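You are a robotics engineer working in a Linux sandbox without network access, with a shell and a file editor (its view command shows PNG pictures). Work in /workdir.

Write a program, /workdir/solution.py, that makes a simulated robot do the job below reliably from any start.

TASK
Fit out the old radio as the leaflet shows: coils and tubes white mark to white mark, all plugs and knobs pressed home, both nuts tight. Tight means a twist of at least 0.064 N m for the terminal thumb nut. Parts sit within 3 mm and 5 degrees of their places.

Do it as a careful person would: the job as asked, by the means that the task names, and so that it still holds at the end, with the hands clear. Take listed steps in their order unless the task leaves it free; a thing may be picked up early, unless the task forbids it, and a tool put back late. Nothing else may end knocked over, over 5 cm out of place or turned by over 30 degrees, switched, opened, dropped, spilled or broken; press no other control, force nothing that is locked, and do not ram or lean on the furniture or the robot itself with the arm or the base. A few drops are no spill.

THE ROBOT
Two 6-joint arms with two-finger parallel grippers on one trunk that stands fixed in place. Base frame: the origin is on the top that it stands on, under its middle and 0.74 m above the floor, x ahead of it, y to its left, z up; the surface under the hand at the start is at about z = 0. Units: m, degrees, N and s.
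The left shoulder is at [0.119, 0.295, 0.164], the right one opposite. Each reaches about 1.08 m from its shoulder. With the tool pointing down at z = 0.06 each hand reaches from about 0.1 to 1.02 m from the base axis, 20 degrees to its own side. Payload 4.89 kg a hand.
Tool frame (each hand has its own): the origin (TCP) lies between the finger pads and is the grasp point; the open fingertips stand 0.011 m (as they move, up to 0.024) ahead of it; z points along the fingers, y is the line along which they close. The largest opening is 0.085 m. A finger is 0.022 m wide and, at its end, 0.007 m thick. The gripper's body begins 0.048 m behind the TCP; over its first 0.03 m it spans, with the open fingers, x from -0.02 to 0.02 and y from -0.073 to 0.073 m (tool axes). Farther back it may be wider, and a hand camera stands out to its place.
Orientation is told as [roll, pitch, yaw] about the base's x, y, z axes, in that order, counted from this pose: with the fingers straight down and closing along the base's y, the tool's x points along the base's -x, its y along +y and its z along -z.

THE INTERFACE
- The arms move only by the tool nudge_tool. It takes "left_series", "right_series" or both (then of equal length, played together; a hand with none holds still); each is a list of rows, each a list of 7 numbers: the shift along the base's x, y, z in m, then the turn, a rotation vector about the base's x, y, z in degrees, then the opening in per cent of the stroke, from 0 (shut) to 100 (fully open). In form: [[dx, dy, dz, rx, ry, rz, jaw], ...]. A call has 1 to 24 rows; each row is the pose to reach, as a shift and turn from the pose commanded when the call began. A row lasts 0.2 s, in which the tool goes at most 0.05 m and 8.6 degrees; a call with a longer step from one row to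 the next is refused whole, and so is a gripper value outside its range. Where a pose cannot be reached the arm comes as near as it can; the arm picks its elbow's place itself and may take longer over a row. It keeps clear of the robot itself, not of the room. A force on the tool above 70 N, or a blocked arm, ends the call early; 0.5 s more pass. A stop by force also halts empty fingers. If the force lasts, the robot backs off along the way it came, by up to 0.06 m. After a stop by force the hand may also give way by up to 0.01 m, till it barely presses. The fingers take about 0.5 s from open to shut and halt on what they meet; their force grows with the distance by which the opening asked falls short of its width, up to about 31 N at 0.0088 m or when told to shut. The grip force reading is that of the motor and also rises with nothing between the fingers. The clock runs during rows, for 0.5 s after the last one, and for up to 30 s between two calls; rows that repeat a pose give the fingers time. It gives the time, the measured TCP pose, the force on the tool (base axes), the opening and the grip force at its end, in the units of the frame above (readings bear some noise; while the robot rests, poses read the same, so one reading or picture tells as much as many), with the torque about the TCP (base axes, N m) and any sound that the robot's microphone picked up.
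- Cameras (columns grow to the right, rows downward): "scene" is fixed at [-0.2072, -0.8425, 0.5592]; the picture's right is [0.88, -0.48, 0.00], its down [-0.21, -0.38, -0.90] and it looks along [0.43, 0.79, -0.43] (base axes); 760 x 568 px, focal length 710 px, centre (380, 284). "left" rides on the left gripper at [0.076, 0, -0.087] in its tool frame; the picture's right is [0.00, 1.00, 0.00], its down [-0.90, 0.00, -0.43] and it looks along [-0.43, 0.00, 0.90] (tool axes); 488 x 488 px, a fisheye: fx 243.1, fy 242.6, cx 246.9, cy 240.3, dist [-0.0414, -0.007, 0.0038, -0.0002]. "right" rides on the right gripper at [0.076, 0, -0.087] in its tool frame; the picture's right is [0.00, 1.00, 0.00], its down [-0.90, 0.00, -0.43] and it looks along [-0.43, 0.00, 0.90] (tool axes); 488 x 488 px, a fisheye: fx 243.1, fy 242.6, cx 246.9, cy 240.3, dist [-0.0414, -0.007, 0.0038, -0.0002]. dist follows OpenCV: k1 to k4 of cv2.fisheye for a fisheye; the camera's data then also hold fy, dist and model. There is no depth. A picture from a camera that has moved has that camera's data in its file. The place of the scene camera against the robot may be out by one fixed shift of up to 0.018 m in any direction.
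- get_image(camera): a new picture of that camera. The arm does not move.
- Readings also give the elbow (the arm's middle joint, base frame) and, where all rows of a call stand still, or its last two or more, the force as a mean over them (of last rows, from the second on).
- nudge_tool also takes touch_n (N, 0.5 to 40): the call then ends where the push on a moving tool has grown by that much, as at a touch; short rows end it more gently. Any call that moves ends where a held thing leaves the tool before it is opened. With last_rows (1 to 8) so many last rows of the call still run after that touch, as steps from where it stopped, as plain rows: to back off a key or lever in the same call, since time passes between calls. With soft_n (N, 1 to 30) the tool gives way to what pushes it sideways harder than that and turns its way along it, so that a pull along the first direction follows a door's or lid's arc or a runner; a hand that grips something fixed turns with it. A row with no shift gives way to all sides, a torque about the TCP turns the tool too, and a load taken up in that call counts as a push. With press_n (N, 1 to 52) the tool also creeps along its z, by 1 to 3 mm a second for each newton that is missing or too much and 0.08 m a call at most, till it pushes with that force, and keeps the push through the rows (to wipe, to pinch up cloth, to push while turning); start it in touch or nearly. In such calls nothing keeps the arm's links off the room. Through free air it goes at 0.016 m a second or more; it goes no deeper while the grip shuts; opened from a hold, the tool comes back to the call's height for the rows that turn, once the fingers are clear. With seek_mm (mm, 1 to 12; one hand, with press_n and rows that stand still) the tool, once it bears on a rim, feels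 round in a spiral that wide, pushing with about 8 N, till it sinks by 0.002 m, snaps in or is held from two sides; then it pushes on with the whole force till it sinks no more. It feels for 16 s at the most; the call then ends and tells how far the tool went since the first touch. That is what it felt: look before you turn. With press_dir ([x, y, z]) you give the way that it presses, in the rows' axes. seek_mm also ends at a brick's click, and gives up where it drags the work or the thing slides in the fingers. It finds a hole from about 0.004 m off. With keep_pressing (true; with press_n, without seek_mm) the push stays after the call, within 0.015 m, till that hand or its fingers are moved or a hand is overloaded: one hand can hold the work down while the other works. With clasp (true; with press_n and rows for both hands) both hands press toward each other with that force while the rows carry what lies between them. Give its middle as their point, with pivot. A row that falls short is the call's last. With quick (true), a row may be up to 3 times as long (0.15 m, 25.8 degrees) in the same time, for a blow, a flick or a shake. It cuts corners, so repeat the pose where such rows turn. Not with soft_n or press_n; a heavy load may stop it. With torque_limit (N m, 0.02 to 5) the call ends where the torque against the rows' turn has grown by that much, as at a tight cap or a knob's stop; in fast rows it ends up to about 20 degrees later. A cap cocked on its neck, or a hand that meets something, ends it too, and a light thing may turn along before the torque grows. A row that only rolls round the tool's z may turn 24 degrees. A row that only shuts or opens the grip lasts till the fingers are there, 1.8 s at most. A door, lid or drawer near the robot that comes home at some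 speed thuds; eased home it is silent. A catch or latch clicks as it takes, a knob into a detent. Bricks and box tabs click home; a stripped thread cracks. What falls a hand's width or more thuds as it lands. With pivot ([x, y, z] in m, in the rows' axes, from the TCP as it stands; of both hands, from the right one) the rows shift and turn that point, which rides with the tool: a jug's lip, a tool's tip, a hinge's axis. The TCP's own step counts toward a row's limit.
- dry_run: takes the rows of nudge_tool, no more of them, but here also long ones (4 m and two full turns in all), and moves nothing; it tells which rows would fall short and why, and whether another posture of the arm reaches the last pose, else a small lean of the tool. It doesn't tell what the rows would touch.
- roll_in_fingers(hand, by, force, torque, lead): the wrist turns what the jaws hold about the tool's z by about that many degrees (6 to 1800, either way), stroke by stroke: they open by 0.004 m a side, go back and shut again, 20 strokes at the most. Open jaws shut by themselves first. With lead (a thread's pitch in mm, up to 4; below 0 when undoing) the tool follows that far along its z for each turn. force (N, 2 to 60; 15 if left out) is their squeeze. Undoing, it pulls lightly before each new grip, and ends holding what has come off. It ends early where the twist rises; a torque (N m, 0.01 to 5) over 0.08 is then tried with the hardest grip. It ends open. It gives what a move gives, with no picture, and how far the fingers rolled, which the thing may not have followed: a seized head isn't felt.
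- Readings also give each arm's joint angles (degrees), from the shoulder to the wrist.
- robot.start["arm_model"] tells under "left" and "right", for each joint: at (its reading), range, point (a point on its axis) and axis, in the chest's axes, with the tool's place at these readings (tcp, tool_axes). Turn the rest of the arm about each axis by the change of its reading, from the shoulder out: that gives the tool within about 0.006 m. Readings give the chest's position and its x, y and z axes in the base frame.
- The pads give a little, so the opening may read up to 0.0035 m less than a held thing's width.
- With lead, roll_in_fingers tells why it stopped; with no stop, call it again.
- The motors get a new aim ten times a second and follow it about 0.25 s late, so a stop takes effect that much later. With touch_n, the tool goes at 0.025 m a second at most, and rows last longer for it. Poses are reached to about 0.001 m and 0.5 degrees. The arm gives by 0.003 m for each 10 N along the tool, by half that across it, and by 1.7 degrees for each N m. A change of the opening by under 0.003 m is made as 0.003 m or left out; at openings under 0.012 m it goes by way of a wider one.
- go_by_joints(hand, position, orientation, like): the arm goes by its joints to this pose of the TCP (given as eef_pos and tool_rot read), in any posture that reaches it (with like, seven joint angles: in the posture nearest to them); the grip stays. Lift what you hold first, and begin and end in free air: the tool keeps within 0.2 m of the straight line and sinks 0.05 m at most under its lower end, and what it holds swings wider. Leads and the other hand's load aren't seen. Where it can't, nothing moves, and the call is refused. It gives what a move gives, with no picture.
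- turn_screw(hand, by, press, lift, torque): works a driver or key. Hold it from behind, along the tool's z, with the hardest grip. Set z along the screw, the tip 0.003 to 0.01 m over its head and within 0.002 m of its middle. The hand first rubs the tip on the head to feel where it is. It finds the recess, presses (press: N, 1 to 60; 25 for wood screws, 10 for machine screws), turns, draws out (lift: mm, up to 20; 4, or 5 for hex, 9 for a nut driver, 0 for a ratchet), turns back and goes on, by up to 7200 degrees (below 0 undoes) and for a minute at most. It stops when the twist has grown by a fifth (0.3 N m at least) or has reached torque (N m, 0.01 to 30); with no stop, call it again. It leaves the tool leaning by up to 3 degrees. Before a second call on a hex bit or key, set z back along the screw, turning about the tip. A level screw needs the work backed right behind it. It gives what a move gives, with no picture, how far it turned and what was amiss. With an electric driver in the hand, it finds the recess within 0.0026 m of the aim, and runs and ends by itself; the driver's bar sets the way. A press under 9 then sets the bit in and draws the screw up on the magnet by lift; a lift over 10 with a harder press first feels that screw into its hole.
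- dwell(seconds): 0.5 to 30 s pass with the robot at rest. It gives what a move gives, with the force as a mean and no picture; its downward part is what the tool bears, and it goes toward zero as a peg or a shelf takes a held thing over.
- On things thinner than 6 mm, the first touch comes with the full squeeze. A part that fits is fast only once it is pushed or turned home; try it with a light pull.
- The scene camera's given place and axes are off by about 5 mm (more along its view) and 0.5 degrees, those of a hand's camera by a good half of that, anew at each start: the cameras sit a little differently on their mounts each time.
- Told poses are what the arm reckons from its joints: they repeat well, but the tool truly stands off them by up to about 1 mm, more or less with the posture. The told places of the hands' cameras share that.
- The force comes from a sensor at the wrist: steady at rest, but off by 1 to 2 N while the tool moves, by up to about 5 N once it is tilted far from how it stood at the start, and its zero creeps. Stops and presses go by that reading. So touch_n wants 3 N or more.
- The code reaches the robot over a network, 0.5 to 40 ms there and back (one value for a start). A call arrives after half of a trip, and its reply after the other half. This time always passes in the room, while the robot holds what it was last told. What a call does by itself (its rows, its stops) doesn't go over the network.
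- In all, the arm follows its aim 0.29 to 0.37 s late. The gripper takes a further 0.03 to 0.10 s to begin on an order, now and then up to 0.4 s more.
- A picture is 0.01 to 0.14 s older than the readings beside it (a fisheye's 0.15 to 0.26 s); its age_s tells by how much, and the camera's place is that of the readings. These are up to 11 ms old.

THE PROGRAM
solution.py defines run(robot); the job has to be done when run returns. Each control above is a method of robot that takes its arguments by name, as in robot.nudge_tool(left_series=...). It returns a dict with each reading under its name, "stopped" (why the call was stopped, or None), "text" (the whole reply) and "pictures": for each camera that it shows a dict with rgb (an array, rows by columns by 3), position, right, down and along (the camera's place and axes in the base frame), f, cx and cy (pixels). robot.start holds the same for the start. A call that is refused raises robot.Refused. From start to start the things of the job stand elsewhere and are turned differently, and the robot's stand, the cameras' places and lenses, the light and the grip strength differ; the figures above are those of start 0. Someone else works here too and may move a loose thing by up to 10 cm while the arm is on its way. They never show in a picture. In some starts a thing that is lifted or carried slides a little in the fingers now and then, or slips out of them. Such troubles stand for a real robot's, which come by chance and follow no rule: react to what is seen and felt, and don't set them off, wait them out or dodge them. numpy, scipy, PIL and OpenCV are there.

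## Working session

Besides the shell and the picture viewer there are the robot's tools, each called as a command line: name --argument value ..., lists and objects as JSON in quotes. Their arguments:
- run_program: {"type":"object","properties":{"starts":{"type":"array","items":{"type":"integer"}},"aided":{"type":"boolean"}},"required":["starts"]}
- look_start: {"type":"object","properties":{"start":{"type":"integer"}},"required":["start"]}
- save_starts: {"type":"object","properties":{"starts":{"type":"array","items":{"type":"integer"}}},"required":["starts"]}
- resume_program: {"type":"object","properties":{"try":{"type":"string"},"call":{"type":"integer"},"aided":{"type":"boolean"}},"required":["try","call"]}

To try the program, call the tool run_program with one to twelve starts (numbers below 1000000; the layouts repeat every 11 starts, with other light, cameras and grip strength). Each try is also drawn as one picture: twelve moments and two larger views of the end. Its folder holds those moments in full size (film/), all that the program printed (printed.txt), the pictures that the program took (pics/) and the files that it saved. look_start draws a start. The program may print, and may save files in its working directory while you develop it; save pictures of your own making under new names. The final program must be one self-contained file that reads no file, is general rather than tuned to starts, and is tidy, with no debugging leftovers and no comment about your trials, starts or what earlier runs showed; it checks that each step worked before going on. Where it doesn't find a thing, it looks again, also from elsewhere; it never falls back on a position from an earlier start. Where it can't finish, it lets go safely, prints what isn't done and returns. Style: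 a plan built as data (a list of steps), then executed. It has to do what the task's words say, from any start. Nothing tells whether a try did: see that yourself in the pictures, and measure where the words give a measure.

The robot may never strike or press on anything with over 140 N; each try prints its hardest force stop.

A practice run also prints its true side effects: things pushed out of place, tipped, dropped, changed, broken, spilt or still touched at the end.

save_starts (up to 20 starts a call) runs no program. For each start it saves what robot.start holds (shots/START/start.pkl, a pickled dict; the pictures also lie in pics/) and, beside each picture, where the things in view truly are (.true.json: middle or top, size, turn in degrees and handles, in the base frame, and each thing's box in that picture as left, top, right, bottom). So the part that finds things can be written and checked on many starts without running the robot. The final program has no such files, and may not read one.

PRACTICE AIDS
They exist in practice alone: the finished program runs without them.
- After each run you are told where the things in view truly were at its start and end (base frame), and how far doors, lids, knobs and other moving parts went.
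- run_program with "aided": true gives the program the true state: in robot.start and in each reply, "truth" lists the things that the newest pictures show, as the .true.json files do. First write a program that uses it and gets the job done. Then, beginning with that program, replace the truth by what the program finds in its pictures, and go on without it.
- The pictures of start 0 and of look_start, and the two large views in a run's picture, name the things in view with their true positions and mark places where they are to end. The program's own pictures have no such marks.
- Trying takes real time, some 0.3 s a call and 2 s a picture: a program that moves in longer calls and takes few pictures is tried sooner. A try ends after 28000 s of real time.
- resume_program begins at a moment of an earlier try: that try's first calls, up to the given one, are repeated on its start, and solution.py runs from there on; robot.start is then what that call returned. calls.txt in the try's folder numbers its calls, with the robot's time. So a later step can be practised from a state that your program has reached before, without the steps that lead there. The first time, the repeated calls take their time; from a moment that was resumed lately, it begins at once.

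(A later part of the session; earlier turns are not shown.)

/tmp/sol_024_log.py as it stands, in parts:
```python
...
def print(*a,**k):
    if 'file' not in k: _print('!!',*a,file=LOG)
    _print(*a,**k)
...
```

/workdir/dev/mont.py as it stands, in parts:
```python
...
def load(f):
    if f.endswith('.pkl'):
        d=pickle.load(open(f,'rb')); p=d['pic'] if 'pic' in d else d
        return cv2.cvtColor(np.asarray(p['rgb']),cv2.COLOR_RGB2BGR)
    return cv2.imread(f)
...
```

run_program --starts '[86,87,88,89,90,91,92,93,94,95,96,97]'

```text
start 86: the program ran to its end; ended at 1090 s after 599 calls; force stops 0; side effects: none; picture: runs/026_start86/film.png
truly, at the start (base frame, m): breadboard radio middle [0.311, -0.05, 0.033], turned -92.0 degrees; green radio coil middle [0.482, 0.14, 0.017], turned 98.0 degrees; red radio coil middle [0.546, 0.331, 0.017], turned -100.0 degrees; detector tube middle [0.299, 0.407, 0.017], turned -58.0 degrees; amplifier tube middle [0.175, 0.361, 0.017], turned -67.0 degrees; amplifier tube middle [0.083, 0.168, 0.017], turned 95.0 degrees; amplifier tube middle [0.497, 0.243, 0.017], turned 124.0 degrees; tuning dial middle [0.559, -0.321, 0.013], turned -177.0 degrees; tuning dial middle [0.468, -0.162, 0.013], turned -176.0 degrees; filament knob middle [0.099, -0.259, 0.013], turned -124.0 degrees; terminal thumb nut middle [0.445, -0.047, 0.006], turned 10.0 degrees; terminal thumb nut middle [0.326, -0.326, 0.006], turned -23.0 degrees; leaflet middle [0.632, -0.03, 0.133], turned -90.0 degrees; tube holder middle [0.333, 0.255, 0.01], turned -90.0 degrees
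truly, at the end (base frame, m): breadboard radio middle [0.311, -0.05, 0.033], turned -92.0 degrees; green radio coil middle [0.368, 0.088, 0.068], turned -92.0 degrees; red radio coil middle [0.364, -0.024, 0.068], turned -92.0 degrees; detector tube middle [0.362, -0.08, 0.081], turned -92.0 degrees; amplifier tube middle [0.357, -0.192, 0.081], turned -92.0 degrees; amplifier tube middle [0.359, -0.136, 0.081], turned -92.0 degrees; amplifier tube middle [0.366, 0.032, 0.081], turned -92.0 degrees; tuning dial middle [0.27, -0.006, 0.066], turned 180.0 degrees; tuning dial middle [0.274, 0.08, 0.066], turned 178.0 degrees; filament knob middle [0.263, -0.088, 0.054], turned -123.0 degrees; terminal thumb nut middle [0.259, -0.148, 0.043], turned 8.0 degrees; terminal thumb nut middle [0.257, -0.198, 0.043], turned -14.0 degrees; leaflet middle [0.632, -0.03, 0.133], turned -90.0 degrees; tube holder middle [0.333, 0.255, 0.01], turned -90.0 degrees
detector tube in socket 4: there is no room for the fingers
The radio is fitted out.

start 87: the program ran to its end; ended at 1110 s after 630 calls; force stops 0; side effects: none; picture: runs/026_start87/film.png
truly, at the start (base frame, m): breadboard radio middle [0.311, -0.028, 0.033], turned -91.0 degrees; green radio coil middle [0.127, 0.127, 0.017], turned 122.0 degrees; red radio coil middle [0.518, 0.189, 0.017], turned -22.0 degrees; detector tube middle [0.457, 0.107, 0.017], turned 85.0 degrees; amplifier tube middle [0.433, 0.417, 0.017], turned 124.0 degrees; amplifier tube middle [0.386, 0.426, 0.017], turned -46.0 degrees; amplifier tube middle [0.086, 0.265, 0.017], turned -54.0 degrees; tuning dial middle [0.4, -0.438, 0.013], turned 61.0 degrees; tuning dial middle [0.21, -0.407,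 0.013], turned -129.0 degrees; filament knob middle [0.461, -0.197, 0.013], turned -63.0 degrees; terminal thumb nut middle [0.347, -0.352, 0.006], turned -173.0 degrees; terminal thumb nut middle [0.323, -0.284, 0.006], turned 19.0 degrees; leaflet middle [0.622, -0.04, 0.133], turned -90.0 degrees; tube holder middle [0.333, 0.255, 0.01], turned -90.0 degrees
truly, at the end (base frame, m): breadboard radio middle [0.311, -0.028, 0.033], turned -91.0 degrees; green radio coil middle [0.364, 0.112, 0.068], turned -91.0 degrees; red radio coil middle [0.363, 0.0, 0.068], turned -91.0 degrees; detector tube middle [0.362, -0.057, 0.081], turned -91.0 degrees; amplifier tube middle [0.362, -0.112, 0.081], turned -91.0 degrees; amplifier tube middle [0.364, 0.056, 0.081], turned -91.0 degrees; amplifier tube middle [0.361, -0.168, 0.081], turned -91.0 degrees; tuning dial middle [0.27, 0.101, 0.066], turned 60.0 degrees; tuning dial middle [0.269, 0.015, 0.066], turned -178.0 degrees; filament knob middle [0.264, -0.067, 0.054], turned -64.0 degrees; terminal thumb nut middle [0.261, -0.177, 0.043], turned 172.0 degrees; terminal thumb nut middle [0.262, -0.127, 0.043], turned 4.0 degrees; leaflet middle [0.622, -0.04, 0.133], turned -90.0 degrees; tube holder middle [0.333, 0.255, 0.01], turned -90.0 degrees
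The radio is fitted out.

start 88: the program ran to its end; ended at 1190 s after 740 calls; force stops 0; side effects: none; picture: runs/026_start88/film.png
truly, at the start (base frame, m): breadboard radio middle [0.221, -0.039, 0.033], turned 79.0 degrees; green radio coil middle [0.504, 0.275, 0.017], turned 39.0 degrees; red radio coil middle [0.44, -0.008, 0.017], turned -123.0 degrees; detector tube middle [0.116, 0.274, 0.017], turned 111.0 degrees; amplifier tube middle [0.468, 0.184, 0.017], turned -69.0 degrees; amplifier tube middle [0.433, 0.099, 0.017], turned 117.0 degrees; amplifier tube middle [0.241, 0.393, 0.017], turned 129.0 degrees; tuning dial middle [0.306, -0.38, 0.013], turned 61.0 degrees; tuning dial middle [0.424, -0.431, 0.013], turned -55.0 degrees; filament knob middle [0.437, -0.177, 0.013], turned 166.0 degrees; terminal thumb nut middle [0.375, -0.221, 0.006], turned 6.0 degrees; terminal thumb nut middle [0.407, -0.282, 0.006], turned 79.0 degrees; leaflet middle [0.622, -0.04, 0.133], turned -90.0 degrees; tube holder middle [0.333, 0.255, 0.01], turned -90.0 degrees
truly, at the end (base frame, m): breadboard radio middle [0.221, -0.039, 0.033], turned 79.0 degrees; green radio coil middle [0.143, -0.166, 0.068], turned 79.0 degrees; red radio coil middle [0.165, -0.056, 0.068], turned 79.0 degrees; detector tube middle [0.175, -0.001, 0.081], turned 79.0 degrees; amplifier tube middle [0.186, 0.053, 0.081], turned 79.0 degrees; amplifier tube middle [0.154, -0.112, 0.081], turned 79.0 degrees; amplifier tube middle [0.196, 0.109, 0.081], turned 79.0 degrees; tuning dial middle [0.238, -0.172, 0.066], turned 65.0 degrees; tuning dial middle [0.254, -0.088, 0.066], turned -53.0 degrees; filament knob middle [0.274, -0.008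, 0.054], turned 170.0 degrees; terminal thumb nut middle [0.297, 0.099, 0.043], turned 23.0 degrees; terminal thumb nut middle [0.287, 0.05, 0.043], turned 101.0 degrees; leaflet middle [0.622, -0.04, 0.133], turned -90.0 degrees; tube holder middle [0.333, 0.255, 0.01], turned -90.0 degrees
thumb nut on terminal 1: the right hand has lost its hold
The thumb nut has slipped out of the right hand.
thumb nut on terminal 1: its thread does not catch, so it is turned over
The radio is fitted out.

start 89: the program ran to its end; ended at 1128 s after 641 calls; force stops 0; side effects: none; picture: runs/026_start89/film.png
truly, at the start (base frame, m): breadboard radio middle [0.312, -0.053, 0.033], turned -12.0 degrees; green radio coil middle [0.48, 0.266, 0.017], turned -160.0 degrees; red radio coil middle [0.206, 0.153, 0.017], turned 2.0 degrees; detector tube middle [0.271, 0.119, 0.017], turned -141.0 degrees; amplifier tube middle [0.103, 0.152, 0.017], turned 108.0 degrees; amplifier tube middle [0.234, 0.38, 0.017], turned -99.0 degrees; amplifier tube middle [0.463, 0.158, 0.017], turned 16.0 degrees; tuning dial middle [0.363, -0.371, 0.013], turned 99.0 degrees; tuning dial middle [0.219, -0.39, 0.013], turned -104.0 degrees; filament knob middle [0.314, -0.238, 0.013], turned 50.0 degrees; terminal thumb nut middle [0.164, -0.263, 0.006], turned 89.0 degrees; terminal thumb nut middle [0.2, -0.204, 0.006], turned -170.0 degrees; tube holder middle [0.333, 0.255, 0.01], turned -90.0 degrees; leaflet middle [0.628, -0.081, 0.133], turned -91.0 degrees
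truly, at the end (base frame, m): breadboard radio middle [0.312, -0.053, 0.033], turned -12.0 degrees; green radio coil middle [0.187, 0.027, 0.068], turned -12.0 degrees; red radio coil middle [0.296, 0.003, 0.068], turned -12.0 degrees; detector tube middle [0.351, -0.009, 0.081], turned -12.0 degrees; amplifier tube middle [0.405, -0.021, 0.081], turned -12.0 degrees; amplifier tube middle [0.46, -0.033, 0.081], turned -12.0 degrees; amplifier tube middle [0.241, 0.015, 0.081], turned -12.0 degrees; tuning dial middle [0.178, -0.067, 0.066], turned 98.0 degrees; tuning dial middle [0.262, -0.085, 0.066], turned -102.0 degrees; filament knob middle [0.341, -0.107, 0.054], turned 50.0 degrees; terminal thumb nut middle [0.448, -0.132, 0.043], turned 88.0 degrees; terminal thumb nut middle [0.4, -0.122, 0.043], turned -168.0 degrees; leaflet middle [0.628, -0.081, 0.133], turned -91.0 degrees; tube holder middle [0.333, 0.255, 0.01], turned -90.0 degrees
tuning dial on shaft 2: the right hand fell short of its aim
tuning dial on shaft 2: the fingers did not get it
The radio is fitted out.

start 90: the program ran to its end; ended at 1372 s after 789 calls; force stops 0; side effects: none; picture: runs/026_start90/film.png
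truly, at the start (base frame, m): breadboard radio middle [0.216, -0.018, 0.033], turned 89.0 degrees; green radio coil middle [0.43, 0.388, 0.017], turned -41.0 degrees; red radio coil middle [0.41, 0.235, 0.017], turned 58.0 degrees; detector tube middle [0.209, 0.453, 0.017], turned 176.0 degrees; amplifier tube middle [0.079, 0.272, 0.017], turned 101.0 degrees; amplifier tube middle [0.382, 0.115, 0.017], turned -17.0 degrees; amplifier tube middle [0.312, 0.42, 0.017], turned -57.0 degrees; tuning dial middle [0.052, -0.223, 0.013], turned 142.0 degrees; tuning dial middle [0.481, -0.28, 0.013], turned 139.0 degrees; filament knob middle [0.361, -0.079, 0.013], turned -78.0 degrees; terminal thumb nut middle [0.426, -0.122, 0.006], turned 148.0 degrees; terminal thumb nut middle [0.14, -0.275, 0.006], turned 175.0 degrees; leaflet middle [0.583, 0.008, 0.133], turned -89.0 degrees; tube holder middle [0.283, 0.305, 0.01], turned -90.0 degrees
truly, at the end (base frame, m): breadboard radio middle [0.215, -0.017, 0.033], turned 89.0 degrees; green radio coil middle [0.162, -0.157, 0.068], turned 89.0 degrees; red radio coil middle [0.163, -0.045, 0.068], turned 89.0 degrees; detector tube middle [0.164, 0.011, 0.081], turned 89.0 degrees; amplifier tube middle [0.165, 0.124, 0.081], turned 89.0 degrees; amplifier tube middle [0.163, -0.101, 0.081], turned 89.0 degrees; amplifier tube middle [0.164, 0.067, 0.081], turned 89.0 degrees; tuning dial middle [0.257, -0.06, 0.066], turned 71.0 degrees; tuning dial middle [0.256, -0.146, 0.066], turned 137.0 degrees; filament knob middle [0.262, 0.022, 0.054], turned -79.0 degrees; terminal thumb nut middle [0.265, 0.082, 0.043], turned 149.0 degrees; terminal thumb nut middle [0.265, 0.132, 0.043], turned -66.0 degrees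; leaflet middle [0.583, 0.008, 0.133], turned -89.0 degrees; tube holder middle [0.283, 0.305, 0.01], turned -90.0 degrees
amplifier tube in socket 5: there is no room for the fingers
tuning dial on shaft 2: it is no longer where it was seen
tuning dial on shaft 2: it is no longer where it was seen
tuning dial on shaft 2: it is no longer where it was seen
tuning dial on shaft 2: it is no longer where it was seen
tuning dial on shaft 2: it is no longer where it was seen
tuning dial on shaft 2: it is no longer where it was seen
tuning dial on shaft 2: it is no longer where it was seen
tuning dial on shaft 2: the fingers did not get it
The radio is fitted out.

start 91: the program ran to its end; ended at 1153 s after 657 calls; force stops 0; side effects: none; picture: runs/026_start91/film.png
truly, at the start (base frame, m): breadboard radio middle [0.4, -0.011, 0.033], turned 84.0 degrees; green radio coil middle [0.243, 0.133, 0.017], turned -141.0 degrees; red radio coil middle [0.166, 0.138, 0.017], turned 85.0 degrees; detector tube middle [0.492, 0.244, 0.017], turned 149.0 degrees; amplifier tube middle [0.303, 0.38, 0.017], turned -102.0 degrees; amplifier tube middle [0.473, 0.382, 0.017], turned 94.0 degrees; amplifier tube middle [0.172, 0.273, 0.017], turned 20.0 degrees; tuning dial middle [0.184, -0.025, 0.013], turned -80.0 degrees; tuning dial middle [0.232, -0.352, 0.013], turned 158.0 degrees; filament knob middle [0.505, -0.375, 0.013], turned 30.0 degrees; terminal thumb nut middle [0.36, -0.298, 0.006], turned -128.0 degrees; terminal thumb nut middle [0.079, -0.301, 0.006], turned 107.0 degrees; tube holder middle [0.333, 0.255, 0.01], turned -90.0 degrees; leaflet middle [0.631, -0.053, 0.133], turned -90.0 degrees
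truly, at the end (base frame, m): breadboard radio middle [0.4, -0.011, 0.033], turned 84.0 degrees; green radio coil middle [0.334, -0.145, 0.068], turned 84.0 degrees; red radio coil middle [0.345, -0.034, 0.068], turned 84.0 degrees; detector tube middle [0.351, 0.022, 0.081], turned 84.0 degrees; amplifier tube middle [0.356, 0.078, 0.081], turned 84.0 degrees; amplifier tube middle [0.34, -0.09, 0.081], turned 84.0 degrees; amplifier tube middle [0.362, 0.134, 0.081], turned 84.0 degrees; tuning dial middle [0.429, -0.142, 0.066], turned -83.0 degrees; tuning dial middle [0.437, -0.057, 0.066], turned 153.0 degrees; filament knob middle [0.449, 0.024, 0.054], turned 24.0 degrees; terminal thumb nut middle [0.457, 0.084, 0.043], turned 168.0 degrees; terminal thumb nut middle [0.462, 0.134, 0.043], turned 30.0 degrees; leaflet middle [0.631, -0.053, 0.133], turned -90.0 degrees
thumb nut on terminal 2: the fingers did not get it
The radio is fitted out.

start 92: the program ran to its end; ended at 1121 s after 644 calls; force stops 0; side effects: none; picture: runs/026_start92/film.png
truly, at the start (base frame, m): breadboard radio middle [0.404, 0.049, 0.033], turned 92.0 degrees; green radio coil middle [0.079, 0.216, 0.017], turned 29.0 degrees; red radio coil middle [0.294, 0.484, 0.017], turned -49.0 degrees; detector tube middle [0.469, 0.476, 0.017], turned 159.0 degrees; amplifier tube middle [0.234, 0.107, 0.017], turned 36.0 degrees; amplifier tube middle [0.332, 0.267, 0.017], turned 62.0 degrees; amplifier tube middle [0.273, 0.185, 0.017], turned -24.0 degrees; tuning dial middle [0.221, -0.108, 0.013], turned 108.0 degrees; tuning dial middle [0.191, -0.317, 0.013], turned -95.0 degrees; filament knob middle [0.255, -0.002, 0.013], turned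 5.0 degrees; terminal thumb nut middle [0.442, -0.393, 0.006], turned 132.0 degrees; terminal thumb nut middle [0.465, -0.321, 0.006], turned -17.0 degrees; leaflet middle [0.615, 0.038, 0.133], turned -90.0 degrees; tube holder middle [0.333, 0.355, 0.01], turned -90.0 degrees
truly, at the end (base frame, m): breadboard radio middle [0.404, 0.049, 0.033], turned 92.0 degrees; green radio coil middle [0.358, -0.093, 0.068], turned 92.0 degrees; red radio coil middle [0.353, 0.019, 0.068], turned 92.0 degrees; detector tube middle [0.351, 0.075, 0.081], turned 92.0 degrees; amplifier tube middle [0.355, -0.037, 0.081], turned 92.0 degrees; amplifier tube middle [0.346, 0.187, 0.081], turned 92.0 degrees; amplifier tube middle [0.348, 0.131, 0.081], turned 92.0 degrees; tuning dial middle [0.451, -0.077, 0.066], turned 111.0 degrees; tuning dial middle [0.447, 0.009, 0.066], turned -94.0 degrees; filament knob middle [0.448, 0.091, 0.054], turned 9.0 degrees; terminal thumb nut middle [0.445, 0.201, 0.043], turned 121.0 degrees; terminal thumb nut middle [0.448, 0.151, 0.043], turned -29.0 degrees; leaflet middle [0.615, 0.038, 0.133], turned -90.0 degrees
amplifier tube in socket 6: the fingers did not get it
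The radio is fitted out.

start 93: the program ran to its end; ended at 1220 s after 700 calls; force stops 0; side effects: none; picture: runs/026_start93/film.png
truly, at the start (base frame, m): breadboard radio middle [0.263, -0.09, 0.033], turned -90.0 degrees; green radio coil middle [0.379, 0.36, 0.017], turned -161.0 degrees; red radio coil middle [0.142, 0.162, 0.017], turned 176.0 degrees; detector tube middle [0.11, -0.011, 0.017], turned 168.0 degrees; amplifier tube middle [0.485, 0.171, 0.017], turned 96.0 degrees; amplifier tube middle [0.313, 0.121, 0.017], turned 107.0 degrees; amplifier tube middle [0.223, 0.378, 0.017], turned 2.0 degrees; tuning dial middle [0.238, -0.529, 0.013], turned 101.0 degrees; tuning dial middle [0.338, -0.341, 0.013], turned 58.0 degrees; filament knob middle [0.396, -0.076, 0.013], turned -166.0 degrees; terminal thumb nut middle [0.36, -0.445, 0.006], turned -81.0 degrees; terminal thumb nut middle [0.124, -0.192, 0.006], turned 20.0 degrees; leaflet middle [0.551, -0.136, 0.133], turned -88.0 degrees; tube holder middle [0.283, 0.205, 0.01], turned -90.0 degrees
truly, at the end (base frame, m): breadboard radio middle [0.263, -0.09, 0.033], turned -90.0 degrees; green radio coil middle [0.315, 0.05, 0.068], turned -90.0 degrees; red radio coil middle [0.315, -0.062, 0.068], turned -90.0 degrees; detector tube middle [0.315, -0.118, 0.081], turned -90.0 degrees; amplifier tube middle [0.315, -0.006, 0.081], turned -90.0 degrees; amplifier tube middle [0.314, -0.23, 0.081], turned -90.0 degrees; amplifier tube middle [0.315, -0.173, 0.081], turned -90.0 degrees; tuning dial middle [0.221, -0.048, 0.066], turned 116.0 degrees; tuning dial middle [0.221, 0.038, 0.066], turned 60.0 degrees; filament knob middle [0.217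, -0.13, 0.054], turned -166.0 degrees; terminal thumb nut middle [0.215, -0.19, 0.043], turned -112.0 degrees; terminal thumb nut middle [0.214, -0.24, 0.043], turned 18.0 degrees; leaflet middle [0.551, -0.136, 0.133], turned -88.0 degrees; tube holder middle [0.283, 0.205, 0.01], turned -90.0 degrees
detector tube in socket 4: it does not go on its seat
amplifier tube in socket 6: the fingers did not get it
The radio is fitted out.

start 94: the program ran to its end; ended at 1032 s after 603 calls; force stops 0; side effects: none; picture: runs/026_start94/film.png
truly, at the start (base frame, m): breadboard radio middle [0.288, 0.026, 0.033], turned -88.0 degrees; green radio coil middle [0.136, 0.286, 0.017], turned 155.0 degrees; red radio coil middle [0.429, 0.171, 0.017], turned 152.0 degrees; detector tube middle [0.428, 0.067, 0.017], turned 169.0 degrees; amplifier tube middle [0.344, 0.477, 0.017], turned 119.0 degrees; amplifier tube middle [0.485, 0.403, 0.017], turned -39.0 degrees; amplifier tube middle [0.444, 0.284, 0.017], turned -41.0 degrees; tuning dial middle [0.234, -0.389, 0.013], turned -70.0 degrees; tuning dial middle [0.407, -0.354, 0.013], turned 8.0 degrees; filament knob middle [0.474, -0.23, 0.013], turned 29.0 degrees; terminal thumb nut middle [0.486, -0.06, 0.006], turned 106.0 degrees; terminal thumb nut middle [0.395, -0.201, 0.006], turned 85.0 degrees; leaflet middle [0.62, 0.066, 0.133], turned -89.0 degrees; tube holder middle [0.333, 0.355, 0.01], turned -90.0 degrees
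truly, at the end (base frame, m): breadboard radio middle [0.288, 0.026, 0.033], turned -88.0 degrees; green radio coil middle [0.335, 0.168, 0.068], turned -88.0 degrees; red radio coil middle [0.339, 0.056, 0.068], turned -88.0 degrees; detector tube middle [0.341, 0.0, 0.081], turned -88.0 degrees; amplifier tube middle [0.345, -0.112, 0.081], turned -88.0 degrees; amplifier tube middle [0.343, -0.056, 0.081], turned -88.0 degrees; amplifier tube middle [0.337, 0.112, 0.081], turned -88.0 degrees; tuning dial middle [0.244, 0.067, 0.066], turned -71.0 degrees; tuning dial middle [0.241, 0.153, 0.066], turned 6.0 degrees; filament knob middle [0.243, -0.015, 0.054], turned 31.0 degrees; terminal thumb nut middle [0.245, -0.125, 0.043], turned 83.0 degrees; terminal thumb nut middle [0.243, -0.075, 0.043], turned 116.0 degrees; leaflet middle [0.62, 0.066, 0.133], turned -89.0 degrees; tube holder middle [0.333, 0.355, 0.01], turned -90.0 degrees
tuning dial on shaft 1: it is no longer where it was seen
The radio is fitted out.

start 95: the program ran to its end; ended at 1150 s after 665 calls; force stops 0; side effects: none; picture: runs/026_start95/film.png
truly, at the start (base frame, m): breadboard radio middle [0.215, -0.075, 0.033], turned -100.0 degrees; green radio coil middle [0.536, 0.332, 0.017], turned 79.0 degrees; red radio coil middle [0.114, 0.19, 0.017], turned 55.0 degrees; detector tube middle [0.431, -0.005, 0.017], turned 154.0 degrees; amplifier tube middle [0.178, 0.35, 0.017], turned -37.0 degrees; amplifier tube middle [0.406, 0.11, 0.017], turned -123.0 degrees; amplifier tube middle [0.294, 0.366, 0.02], turned 37.0 degrees; tuning dial middle [0.197, -0.325, 0.013], turned 179.0 degrees; tuning dial middle [0.441, -0.242, 0.013],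 turned -48.0 degrees; filament knob middle [0.436, -0.116, 0.013], turned -96.0 degrees; terminal thumb nut middle [0.363, -0.338, 0.006], turned 149.0 degrees; terminal thumb nut middle [0.356, -0.463, 0.006], turned 60.0 degrees; leaflet middle [0.622, -0.04, 0.133], turned -90.0 degrees; tube holder middle [0.333, 0.255, 0.01], turned -90.0 degrees
truly, at the end (base frame, m): breadboard radio middle [0.215, -0.075, 0.033], turned -100.0 degrees; green radio coil middle [0.29, 0.054, 0.068], turned -100.0 degrees; red radio coil middle [0.271, -0.056, 0.068], turned -100.0 degrees; detector tube middle [0.261, -0.111, 0.081], turned -100.0 degrees; amplifier tube middle [0.242, -0.221, 0.081], turned -100.0 degrees; amplifier tube middle [0.28, -0.001, 0.081], turned -100.0 degrees; amplifier tube middle [0.251, -0.167, 0.081], turned -100.0 degrees; tuning dial middle [0.18, -0.026, 0.066], turned -176.0 degrees; tuning dial middle [0.195, 0.059, 0.066], turned -41.0 degrees; filament knob middle [0.162, -0.106, 0.054], turned -93.0 degrees; terminal thumb nut middle [0.15, -0.165, 0.043], turned 24.0 degrees; terminal thumb nut middle [0.141, -0.214, 0.043], turned 73.0 degrees; leaflet middle [0.622, -0.04, 0.133], turned -90.0 degrees; tube holder middle [0.333, 0.255, 0.01], turned -90.0 degrees
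amplifier tube in socket 2: it does not go on its seat
The radio is fitted out.

start 96: the program ran to its end; ended at 1077 s after 600 calls; force stops 0; side effects: none; picture: runs/026_start96/film.png
truly, at the start (base frame, m): breadboard radio middle [0.278, -0.077, 0.033], turned -29.0 degrees; green radio coil middle [0.451, 0.187, 0.017], turned -23.0 degrees; red radio coil middle [0.179, 0.271, 0.017], turned 29.0 degrees; detector tube middle [0.318, 0.153, 0.021], turned -131.0 degrees; amplifier tube middle [0.243, 0.361, 0.017], turned -66.0 degrees; amplifier tube middle [0.462, 0.403, 0.017], turned 45.0 degrees; amplifier tube middle [0.194, 0.14, 0.017], turned 141.0 degrees; tuning dial middle [0.359, -0.348, 0.013], turned -90.0 degrees; tuning dial middle [0.172, -0.344, 0.013], turned -126.0 degrees; filament knob middle [0.265, -0.523, 0.013], turned 130.0 degrees; terminal thumb nut middle [0.562, -0.356, 0.006], turned -19.0 degrees; terminal thumb nut middle [0.449, -0.377, 0.006], turned -174.0 degrees; leaflet middle [0.626, 0.067, 0.133], turned -91.0 degrees; tube holder middle [0.333, 0.255, 0.01], turned -90.0 degrees; large clock wheel middle [0.333, -0.754, 0.028], turned -90.0 degrees
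truly, at the end (base frame, m): breadboard radio middle [0.277, -0.078, 0.033], turned -30.0 degrees; green radio coil middle [0.181, 0.036, 0.068], turned -30.0 degrees; red radio coil middle [0.278, -0.019, 0.068], turned -30.0 degrees; detector tube middle [0.327, -0.047, 0.081], turned -30.0 degrees; amplifier tube middle [0.424, -0.102, 0.081], turned -30.0 degrees; amplifier tube middle [0.229, 0.009, 0.081], turned -30.0 degrees; amplifier tube middle [0.375, -0.074, 0.081], turned -30.0 degrees; tuning dial middle [0.145, -0.051, 0.066], turned -90.0 degrees; tuning dial middle [0.219, -0.094, 0.066], turned -127.0 degrees; filament knob middle [0.289, -0.138, 0.054], turned 101.0 degrees; terminal thumb nut middle [0.383, -0.194, 0.043], turned -4.0 degrees; terminal thumb nut middle [0.34, -0.169, 0.043], turned -171.0 degrees; leaflet middle [0.626, 0.067, 0.133], turned -91.0 degrees; tube holder middle [0.333, 0.255, 0.01], turned -90.0 degrees
The radio is fitted out.

start 97: the program ran to its end; ended at 1128 s after 641 calls; force stops 0; side effects: none; picture: runs/026_start97/film.png
truly, at the start (base frame, m): breadboard radio middle [0.311, -0.05, 0.033], turned -92.0 degrees; green radio coil middle [0.482, 0.14, 0.017], turned 98.0 degrees; red radio coil middle [0.546, 0.331, 0.017], turned -100.0 degrees; detector tube middle [0.299, 0.407, 0.017], turned -58.0 degrees; amplifier tube middle [0.175, 0.361, 0.017], turned -67.0 degrees; amplifier tube middle [0.083, 0.168, 0.017], turned 95.0 degrees; amplifier tube middle [0.497, 0.243, 0.017], turned 124.0 degrees; tuning dial middle [0.559, -0.321, 0.013], turned -177.0 degrees; tuning dial middle [0.468, -0.162, 0.013], turned -176.0 degrees; terminal thumb nut middle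 [0.445, -0.047, 0.006], turned 10.0 degrees; terminal thumb nut middle [0.326, -0.326, 0.006], turned -23.0 degrees; leaflet middle [0.632, -0.03, 0.133], turned -90.0 degrees; tube holder middle [0.333, 0.255, 0.01], turned -90.0 degrees
truly, at the end (base frame, m): breadboard radio middle [0.311, -0.05, 0.033], turned -92.0 degrees; green radio coil middle [0.368, 0.088, 0.068], turned -92.0 degrees; red radio coil middle [0.364, -0.024, 0.068], turned -92.0 degrees; detector tube middle [0.361, -0.08, 0.081], turned -92.0 degrees; amplifier tube middle [0.357, -0.192, 0.081], turned -92.0 degrees; amplifier tube middle [0.359, -0.136, 0.081], turned -92.0 degrees; amplifier tube middle [0.366, 0.032, 0.081], turned -92.0 degrees; tuning dial middle [0.27, -0.006, 0.066], turned 180.0 degrees; tuning dial middle [0.274, 0.08, 0.066], turned -180.0 degrees; filament knob middle [0.263, -0.088, 0.054], turned -124.0 degrees; terminal thumb nut middle [0.258, -0.148, 0.043], turned 8.0 degrees; terminal thumb nut middle [0.256, -0.198, 0.043], turned -12.0 degrees; leaflet middle [0.632, -0.03, 0.133], turned -90.0 degrees; tube holder middle [0.333, 0.255, 0.01], turned -90.0 degrees
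amplifier tube in socket 5: it does not go on its seat
The radio is fitted out.
```

```bash
cd /workdir; python3 - <<'E'
import json,glob,os,numpy as np
for f in sorted(glob.glob('runs/026_start90/pics/*.json')):
    if '.true' in f: continue
    n=int(os.path.basename(f)[:3])
    if n<520: continue
    d=json.load(open(f)); print(os.path.basename(f), np.round(d['position'],3), np.round(d['along'],2), np.round(d['right'],2))
E
tail -5 runs/026_start90/calls.txt
```

```text
526_right.json [ 0.254 -0.224  0.228] [ 0.01  0.44 -0.9 ] [-1.    0.02  0.  ]
543_left.json [ 0.089 -0.288  0.185] [-0.22  0.38 -0.9 ] [-0.87 -0.5  -0.  ]
550_right.json [ 0.166 -0.177  0.198] [ 0.42  0.01 -0.91] [0.   1.   0.01]
555_right.json [ 0.084 -0.224  0.198] [ 0.29  0.3  -0.91] [-0.7   0.71  0.01]
559_right.json [ 0.166 -0.273  0.198] [ 0.42  0.01 -0.91] [0.   1.   0.01]
565_left.json [ 0.128 -0.221  0.185] [-0.44  0.   -0.9 ] [ 0. -1. -0.]
572_right.json [ 0.166 -0.178  0.197] [ 0.43  0.01 -0.9 ] [0.   1.   0.01]
576_right.json [ 0.085 -0.224  0.198] [ 0.29  0.3  -0.91] [-0.71  0.71  0.01]
581_right.json [ 0.166 -0.273  0.198] [ 0.42  0.01 -0.91] [-0.    1.    0.01]
587_left.json [ 0.09  -0.155  0.185] [-0.22 -0.38 -0.9 ] [ 0.86 -0.5  -0.  ]
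594_right.json [ 0.167 -0.178  0.198] [ 0.42  0.01 -0.91] [0.   1.   0.01]
598_right.json [ 0.085 -0.225  0.198] [ 0.29  0.3  -0.91] [-0.71  0.71  0.01]
602_right.json [ 0.166 -0.273  0.198] [ 0.43  0.01 -0.9 ] [-0.    1.    0.01]
609_left.json [ 0.012 -0.155  0.185] [ 0.22 -0.38 -0.9 ] [ 0.87  0.5  -0.  ]
618_right.json [ 0.167 -0.177  0.198] [ 0.43  0.01 -0.9 ] [0.   1.   0.01]
622_right.json [ 0.084 -0.224  0.198] [ 0.3   0.31 -0.9 ] [-0.71  0.71  0.01]
626_right.json [ 0.166 -0.272  0.197] [ 0.43  0.01 -0.9 ] [0.   1.   0.01]
633_left.json [-0.027 -0.221  0.185] [ 0.44 -0.   -0.9 ] [ 0.    1.   -0.01]
640_right.json [ 0.167 -0.177  0.198] [ 0.42  0.   -0.91] [0.   1.   0.01]
644_right.json [ 0.085 -0.224  0.198] [ 0.29  0.3  -0.91] [-0.7   0.71  0.01]
648_right.json [ 0.166 -0.273  0.198] [ 0.42  0.01 -0.91] [0.   1.   0.01]
654_left.json [ 0.011 -0.289  0.185] [ 0.22  0.39 -0.89] [-0.87  0.5   0.  ]
662_right.json [ 0.167 -0.177  0.198] [ 0.42  0.   -0.91] [0.   1.   0.01]
666_right.json [ 0.085 -0.224  0.198] [ 0.29  0.3  -0.91] [-0.7   0.71  0.01]
670_right.json [ 0.166 -0.273  0.198] [ 0.43  0.01 -0.9 ] [0.   1.   0.01]
674_right.json [-0.032 -0.141  0.164] [ 0.46 -0.45 -0.77] [0.71 0.71 0.01]
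678_right.json [ 0.167 -0.177  0.198] [ 0.42  0.01 -0.91] [0.   1.   0.01]
682_right.json [ 0.085 -0.224  0.198] [ 0.3   0.3  -0.91] [-0.71  0.71  0.01]
686_right.json [ 0.166 -0.273  0.198] [ 0.43  0.01 -0.9 ] [-0.    1.    0.01]
690_right.json [ 0.045 -0.253  0.202] [ 0.04  0.17 -0.98] [-0.97  0.26  0.01]
709_left.json [ 0.208 -0.374  0.185] [ 0.11  0.43 -0.89] [-0.97  0.26  0.  ]
723_right.json [ 0.255 -0.253  0.197] [ 0.43  0.   -0.9 ] [0. 1. 0.]
727_right.json [ 0.174 -0.301  0.197] [ 0.31  0.31 -0.9 ] [-0.71  0.71  0.  ]
731_right.json [ 0.255 -0.349  0.197] [ 0.43  0.   -0.9 ] [-0.    1.    0.01]
740_left.json [ 0.261 -0.36   0.186] [-0.43  0.   -0.9 ] [-0. -1. -0.]
750_left.json [ 0.334 -0.062  0.229] [-0.43  0.01 -0.9 ] [-0.02 -1.   -0.  ]
765_right.json [ 0.309 -0.135  0.185] [ 0.3   0.31 -0.9 ] [-0.71  0.71  0.01]
777_right.json [ 0.208 -0.03   0.216] [ 0.31  0.29 -0.91] [-0.69  0.72 -0.  ]
789_right.json [ 0.372 -0.177  0.177] [ 0.3  0.3 -0.9] [-0.71  0.71 -0.  ]
800_right.json [0.213 0.028 0.205] [ 0.31  0.3  -0.9 ] [-0.69  0.73  0.  ]
820_left.json [ 0.213 -0.256  0.178] [-0.42 -0.11 -0.9 ] [ 0.26 -0.97 -0.  ]
830_left.json [0.214 0.186 0.206] [ 0.3  -0.31 -0.9 ] [0.72 0.69 0.  ]
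785 1360.7 s dry_run
786 1363.4 s nudge_tool
787 1364.8 s dry_run
788 1370.3 s nudge_tool
789 1371.6 s nudge_tool
```

View /workdir/runs/026_start90/film.png

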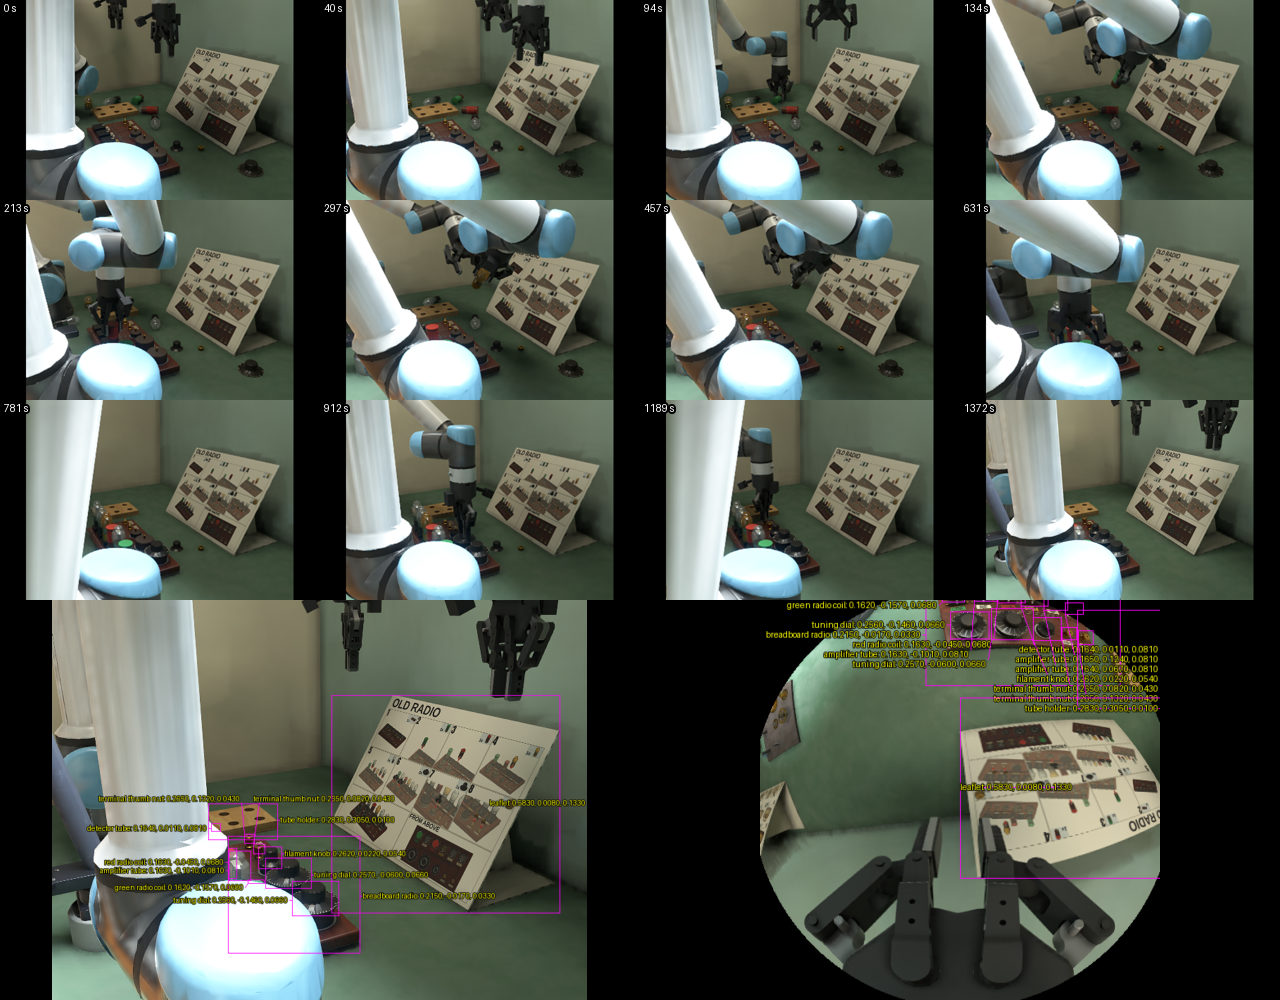

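```bash
cd /workdir; python3 - <<'E'
import cv2,numpy as np
ims=[cv2.imread(f'runs/026_start90/pics/{n}.png') for n in ('543_left','565_left','587_left','609_left','633_left','654_left','674_right','690_right')]
cv2.imwrite('/tmp/m.png',np.vstack([np.hstack(ims[:4]),np.hstack(ims[4:])]))
E
sed -n '/^def fit(/,/^# ----/p' dev/c1_vision.py; sed -n '/^def fit_resting/,/^def /p' dev/c4_chart.py; grep -n "^DIAL" -A8 dev/c2_shapes.py; sed -n '/^class View/,/^def /p' dev/c1_vision.py; sed -n '/^class Chart/,/^def /p' dev/c4_chart.py
```

```text
def fit(shape, place, views, sigma, reaches=(5, 3, 2, 1.5), carrier=None, camera_sigma=None):
    """Move a shape from `place` till its edges lie on those in the views.

    `sigma` is how far it may be off along and about its own axes. With `camera_sigma`, the first
    view's camera may be off as well. Returns the pose, the share of its edges that were found there,
    and the change to that camera.
    """
    spread = np.concatenate([sigma, np.full(6, 1e-9) if camera_sigma is None else camera_sigma]) + 1e-9
    probe = np.tile([1e-5] * 3 + [1e-2] * 3, 2)
    change, support = np.zeros(12), 0.0

    def relative(view, values):
        camera = view.place(carrier)
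        if view.hand == views[0].hand:
            camera = nudged(camera, values[6:])
        return inverse(camera) @ nudged(place, values)

    for reach in reaches:
        slopes, offsets, weights = [], [], []
        for view in views:
            now = relative(view, change)
            eye = inverse(now)[:3, 3]
            edges = shape.edges(eye)
            edges = edges[view.sees(apply(now, edges[:, :3]))]
            if len(edges) == 0:
                continue
            local = apply(now, edges[:, :3])
            normal, offset, weight = find_edges(view, local, edges[:, 3:6] @ now[:3, :3].T, edges[:, 6], reach)
            pixels, slope = view.pixels(local), np.zeros((len(edges), 12))
            for i in np.flatnonzero(spread > 1e-8):
                moved = view.pixels(apply(relative(view, change + probe * np.eye(12)[i]), edges[:, :3]))
                slope[:, i] = ((moved - pixels) * normal).sum(-1) / probe[i] * spread[i]
            slopes.append(slope)
            offsets.append(offset)
            weights.append(weight)
        if sum(map(len, offsets)) < 12:
            return place, 0.0, np.zeros(6)
        slope, offset, weight = np.vstack(slopes), np.concatenate(offsets), np.concatenate(weights)
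        step = np.zeros(12)
        for width in (1.0, 0.7, 0.5, 0.4, 0.4, 0.4):
            trust = weight / (1 + ((offset - slope @ step) / (width * reach)) ** 2) ** 2 / reach
            step = np.linalg.solve(slope.T @ (slope * trust[:, None]) + np.eye(12),
                                   slope.T @ (trust * offset) - change / spread)
        change += step * spread
        support = float(np.mean(weight * np.exp(-0.5 * ((offset - slope @ step) / 0.8) ** 2)))
    return nudged(place, change), support, change[6:]
def fit_resting(kind, place, views):
    """Fit a part that rests on the mat. One end of a plug may lie on something; only several views tell."""
    if not kind.base:
        return fit(kind.shape, place, views, [0.005, 0.005, 0.0005, 0, 0, 0], (5, 4, 3, 2, 1.5))[:2]
    if len(views) > 1:
        place = fit(kind.shape, place, views, [0.004, 0.005, 0.005, 8, 5, 0], (4, 3, 2, 1.5))[0]
        level = kind.resting(kind.middle(place), heading(place[:3, 2]))
        rise = BELLY * (place[2, 2] - level[2, 2])
        rise *= abs(rise) > 0.0035
        place = frame(level[:3, 3] + Z * max(-rise, 0), level[:3, 2] + Z * rise / BELLY, Z)
    return fit(kind.shape, place, views, [0.0005, 0.005, 0.005, 8, 0.7, 0], (6, 4, 3, 2, 1.5))[:2]


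def find_board(chart, views, shape, look):
127:DIAL = round_shape([(0, 35), (1.6, 35), (10, 17.3), (23, 17.3), (25, 15.3)], [(1.6, 35, 60), (25, 15.3, 30)])
128-KNOB = round_shape([(0, 21), (1, 21), (8, 11.6), (23, 11.6), (25, 10.2)], [(1, 21, 50), (25, 10.2, 30)])
129-NUT = bored(round_shape([(0, 8.8), (10.8, 8.8)], [(0,), (10.8,)]), 2.3)
class View:
    """A hand camera's picture, with where both hands were and what the robot hides in it."""

    def __init__(self, picture, hand, tools, balls, mounts):
        self.hand, self.tools, self.mounts = hand, tools, mounts
        self.rgb = np.asarray(picture["rgb"], np.uint8)
        self.tone = cv2.GaussianBlur(np.sqrt(self.rgb + np.float32(5)), (0, 0), 0.7)
        self.focal = np.array([picture["f"], picture["fy"]])
        self.middle = np.array([picture["cx"], picture["cy"]])
        self.lens = np.append(np.array(picture["dist"])[::-1], 1.0)
        self.depth = np.full(self.rgb.shape[:2], 9.0, np.float32)
        self.depth = self.behind(balls).depth

    def behind(self, balls):
        """The same view, with what lies behind the balls counted as hidden."""
        view, layer = copy.copy(self), np.full_like(self.depth, 9.0)
        centres = apply(inverse(self.place()), balls[:, :3])
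        ring = circle((0, 0, 0), 1, 14)[0]
        for i in np.argsort(-norm(centres)):
            distance, radius = norm(centres[i]), balls[i, 3]
            if distance > 1.3 * radius and centres[i, 2] > 0.2 * distance:
                rim = apply(frame(centres[i], centres[i], X), ring * 1.05 * radius - Z * radius ** 2 / distance)
                cv2.fillConvexPoly(layer, np.round(self.pixels(rim)).astype(np.int32), float(distance))
        view.depth = np.minimum(self.depth, layer)
        return view

    def place(self, carrier=None):
        """The camera's pose in the base frame, or in the tool frame of the hand named as carrier."""
        place = self.tools[self.hand] @ self.mounts[self.hand]
        return place if carrier is None else inverse(self.tools[carrier]) @ place

    def pixels(self, local):
        off_axis = np.maximum(norm(local[..., :2]), 1e-9)
        angle = np.arctan2(off_axis, local[..., 2])
        scale = angle * np.polyval(self.lens, angle ** 2) / off_axis
        return local[..., :2] * scale[..., None] * self.focal + self.middle

    def sample(self, image, pixels):
        flat = pixels.reshape(-1, 2).astype(np.float32)
        padded = np.resize(flat, (len(flat) // 512 + 1, 512, 2))
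        values = cv2.remap(image, padded, None, cv2.INTER_LINEAR)
        return values.reshape(-1, *image.shape[2:])[:len(flat)].reshape(*pixels.shape[:-1], *image.shape[2:])

    def sees(self, local):
        """Which points (camera frame) lie in the picture and are not hidden."""
        pixels = self.pixels(local)
        size = len(self.depth)
        inside = (norm(pixels - self.middle) < 0.5 * size) & (abs(pixels - size / 2).max(-1) < size / 2 - 6)
        cells = np.clip(np.round(pixels).astype(int), 0, size - 1)
        return inside & (self.depth[cells[..., 1], cells[..., 0]] > norm(local))


def circle(middle, radius, count):
class Chart:
    """Views laid flat on a level plane and merged: for each tint, how well each cell matches it."""

    def __init__(self, views, mats, height, low, high):
        self.low = np.array(low, float)
        xs, ys = (np.arange(a, b, CELL, dtype=np.float32) for a, b in zip(low, high))
        self.points = np.stack(np.broadcast_arrays(xs[:, None], ys[None], np.float32(height)), -1)
        self.tints = {name: np.zeros(self.points.shape[:2], np.float32) for name in TINTS}
        total = np.full(self.points.shape[:2], 1e-9, np.float32)
        for view in views:
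            local = apply(inverse(view.place()), self.points).astype(np.float32)
            seen = view.sees(local)
            colour = hues(view.sample(view.rgb, view.pixels(local)))[..., [0, 2, 1]] - np.float32(mats[view.hand])
            plain = np.float32(seen & (norm(colour[..., :2]) < 0.11) & (abs(colour[..., 2]) < 0.8))[..., None]
            blurred = cv2.GaussianBlur(np.concatenate([colour * plain, plain], -1), (0, 0), 12)
            colour -= blurred[..., :3] / (blurred[..., 3:] + 0.01)
            distance = norm(local)
            steepness = (view.place()[2, 3] - height) / distance
            weight = np.float32(seen * np.maximum(steepness, 0) ** 8 / distance ** 2)
            total += weight
            for name in TINTS:
                self.tints[name] += weight * likeness(colour, name)
        for tint in self.tints.values():
            tint /= total
        self.seen = total > 1e-3
        self.tints["thing"] = self.seen - self.tints["mat"]

    def erase(self, solids):
        """Blank out the cells under the solids."""
        for solid in solids:
            level = self.points * (1, 1, 0) + Z * solid.place[2, 3]
            covered = solid.distance(level) < 0.002
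            for name, tint in self.tints.items():
                tint[covered] = 0.6 * (name == "mat")

    def matches(self, look, angles=(0,), count=6, least=0.35):
        """The best places for a look: score, middle and angle of each."""
        u, v = np.mgrid[-120:121, -120:121] * CELL / MM
        half = int(max(np.hypot(u, v)[region(u, v)].max() for _, region, _ in look) * MM / CELL) + 1
        u, v = np.mgrid[-half:half + 1, -half:half + 1] * CELL / MM
        best, best_angle = np.zeros((2, *self.seen.shape), np.float32)
        for angle in angles:
            cos, sin = np.cos(np.radians(angle)), np.sin(np.radians(angle))
            kernels = {}
            for name, region, weight in look:
                inside = region(u * cos + v * sin, v * cos - u * sin)
                kernels[name] = kernels.get(name, 0) + np.float32(inside * weight / inside.sum())
            score = sum(cv2.filter2D(self.tints[name], -1, kernel, borderType=cv2.BORDER_CONSTANT)
                        for name, kernel in kernels.items())
            best_angle[score > best] = angle
            best = np.maximum(best, score)
        cells = np.argwhere((best == ndimage.maximum_filter(best, 13)) & (best > least))
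        found = [(float(best[i, j]), self.low + CELL * np.array([i, j]), float(best_angle[i, j])) for i, j in cells]
        return sorted(found, key=lambda match: -match[0])[:count]


def best_views(views, point, count):
```

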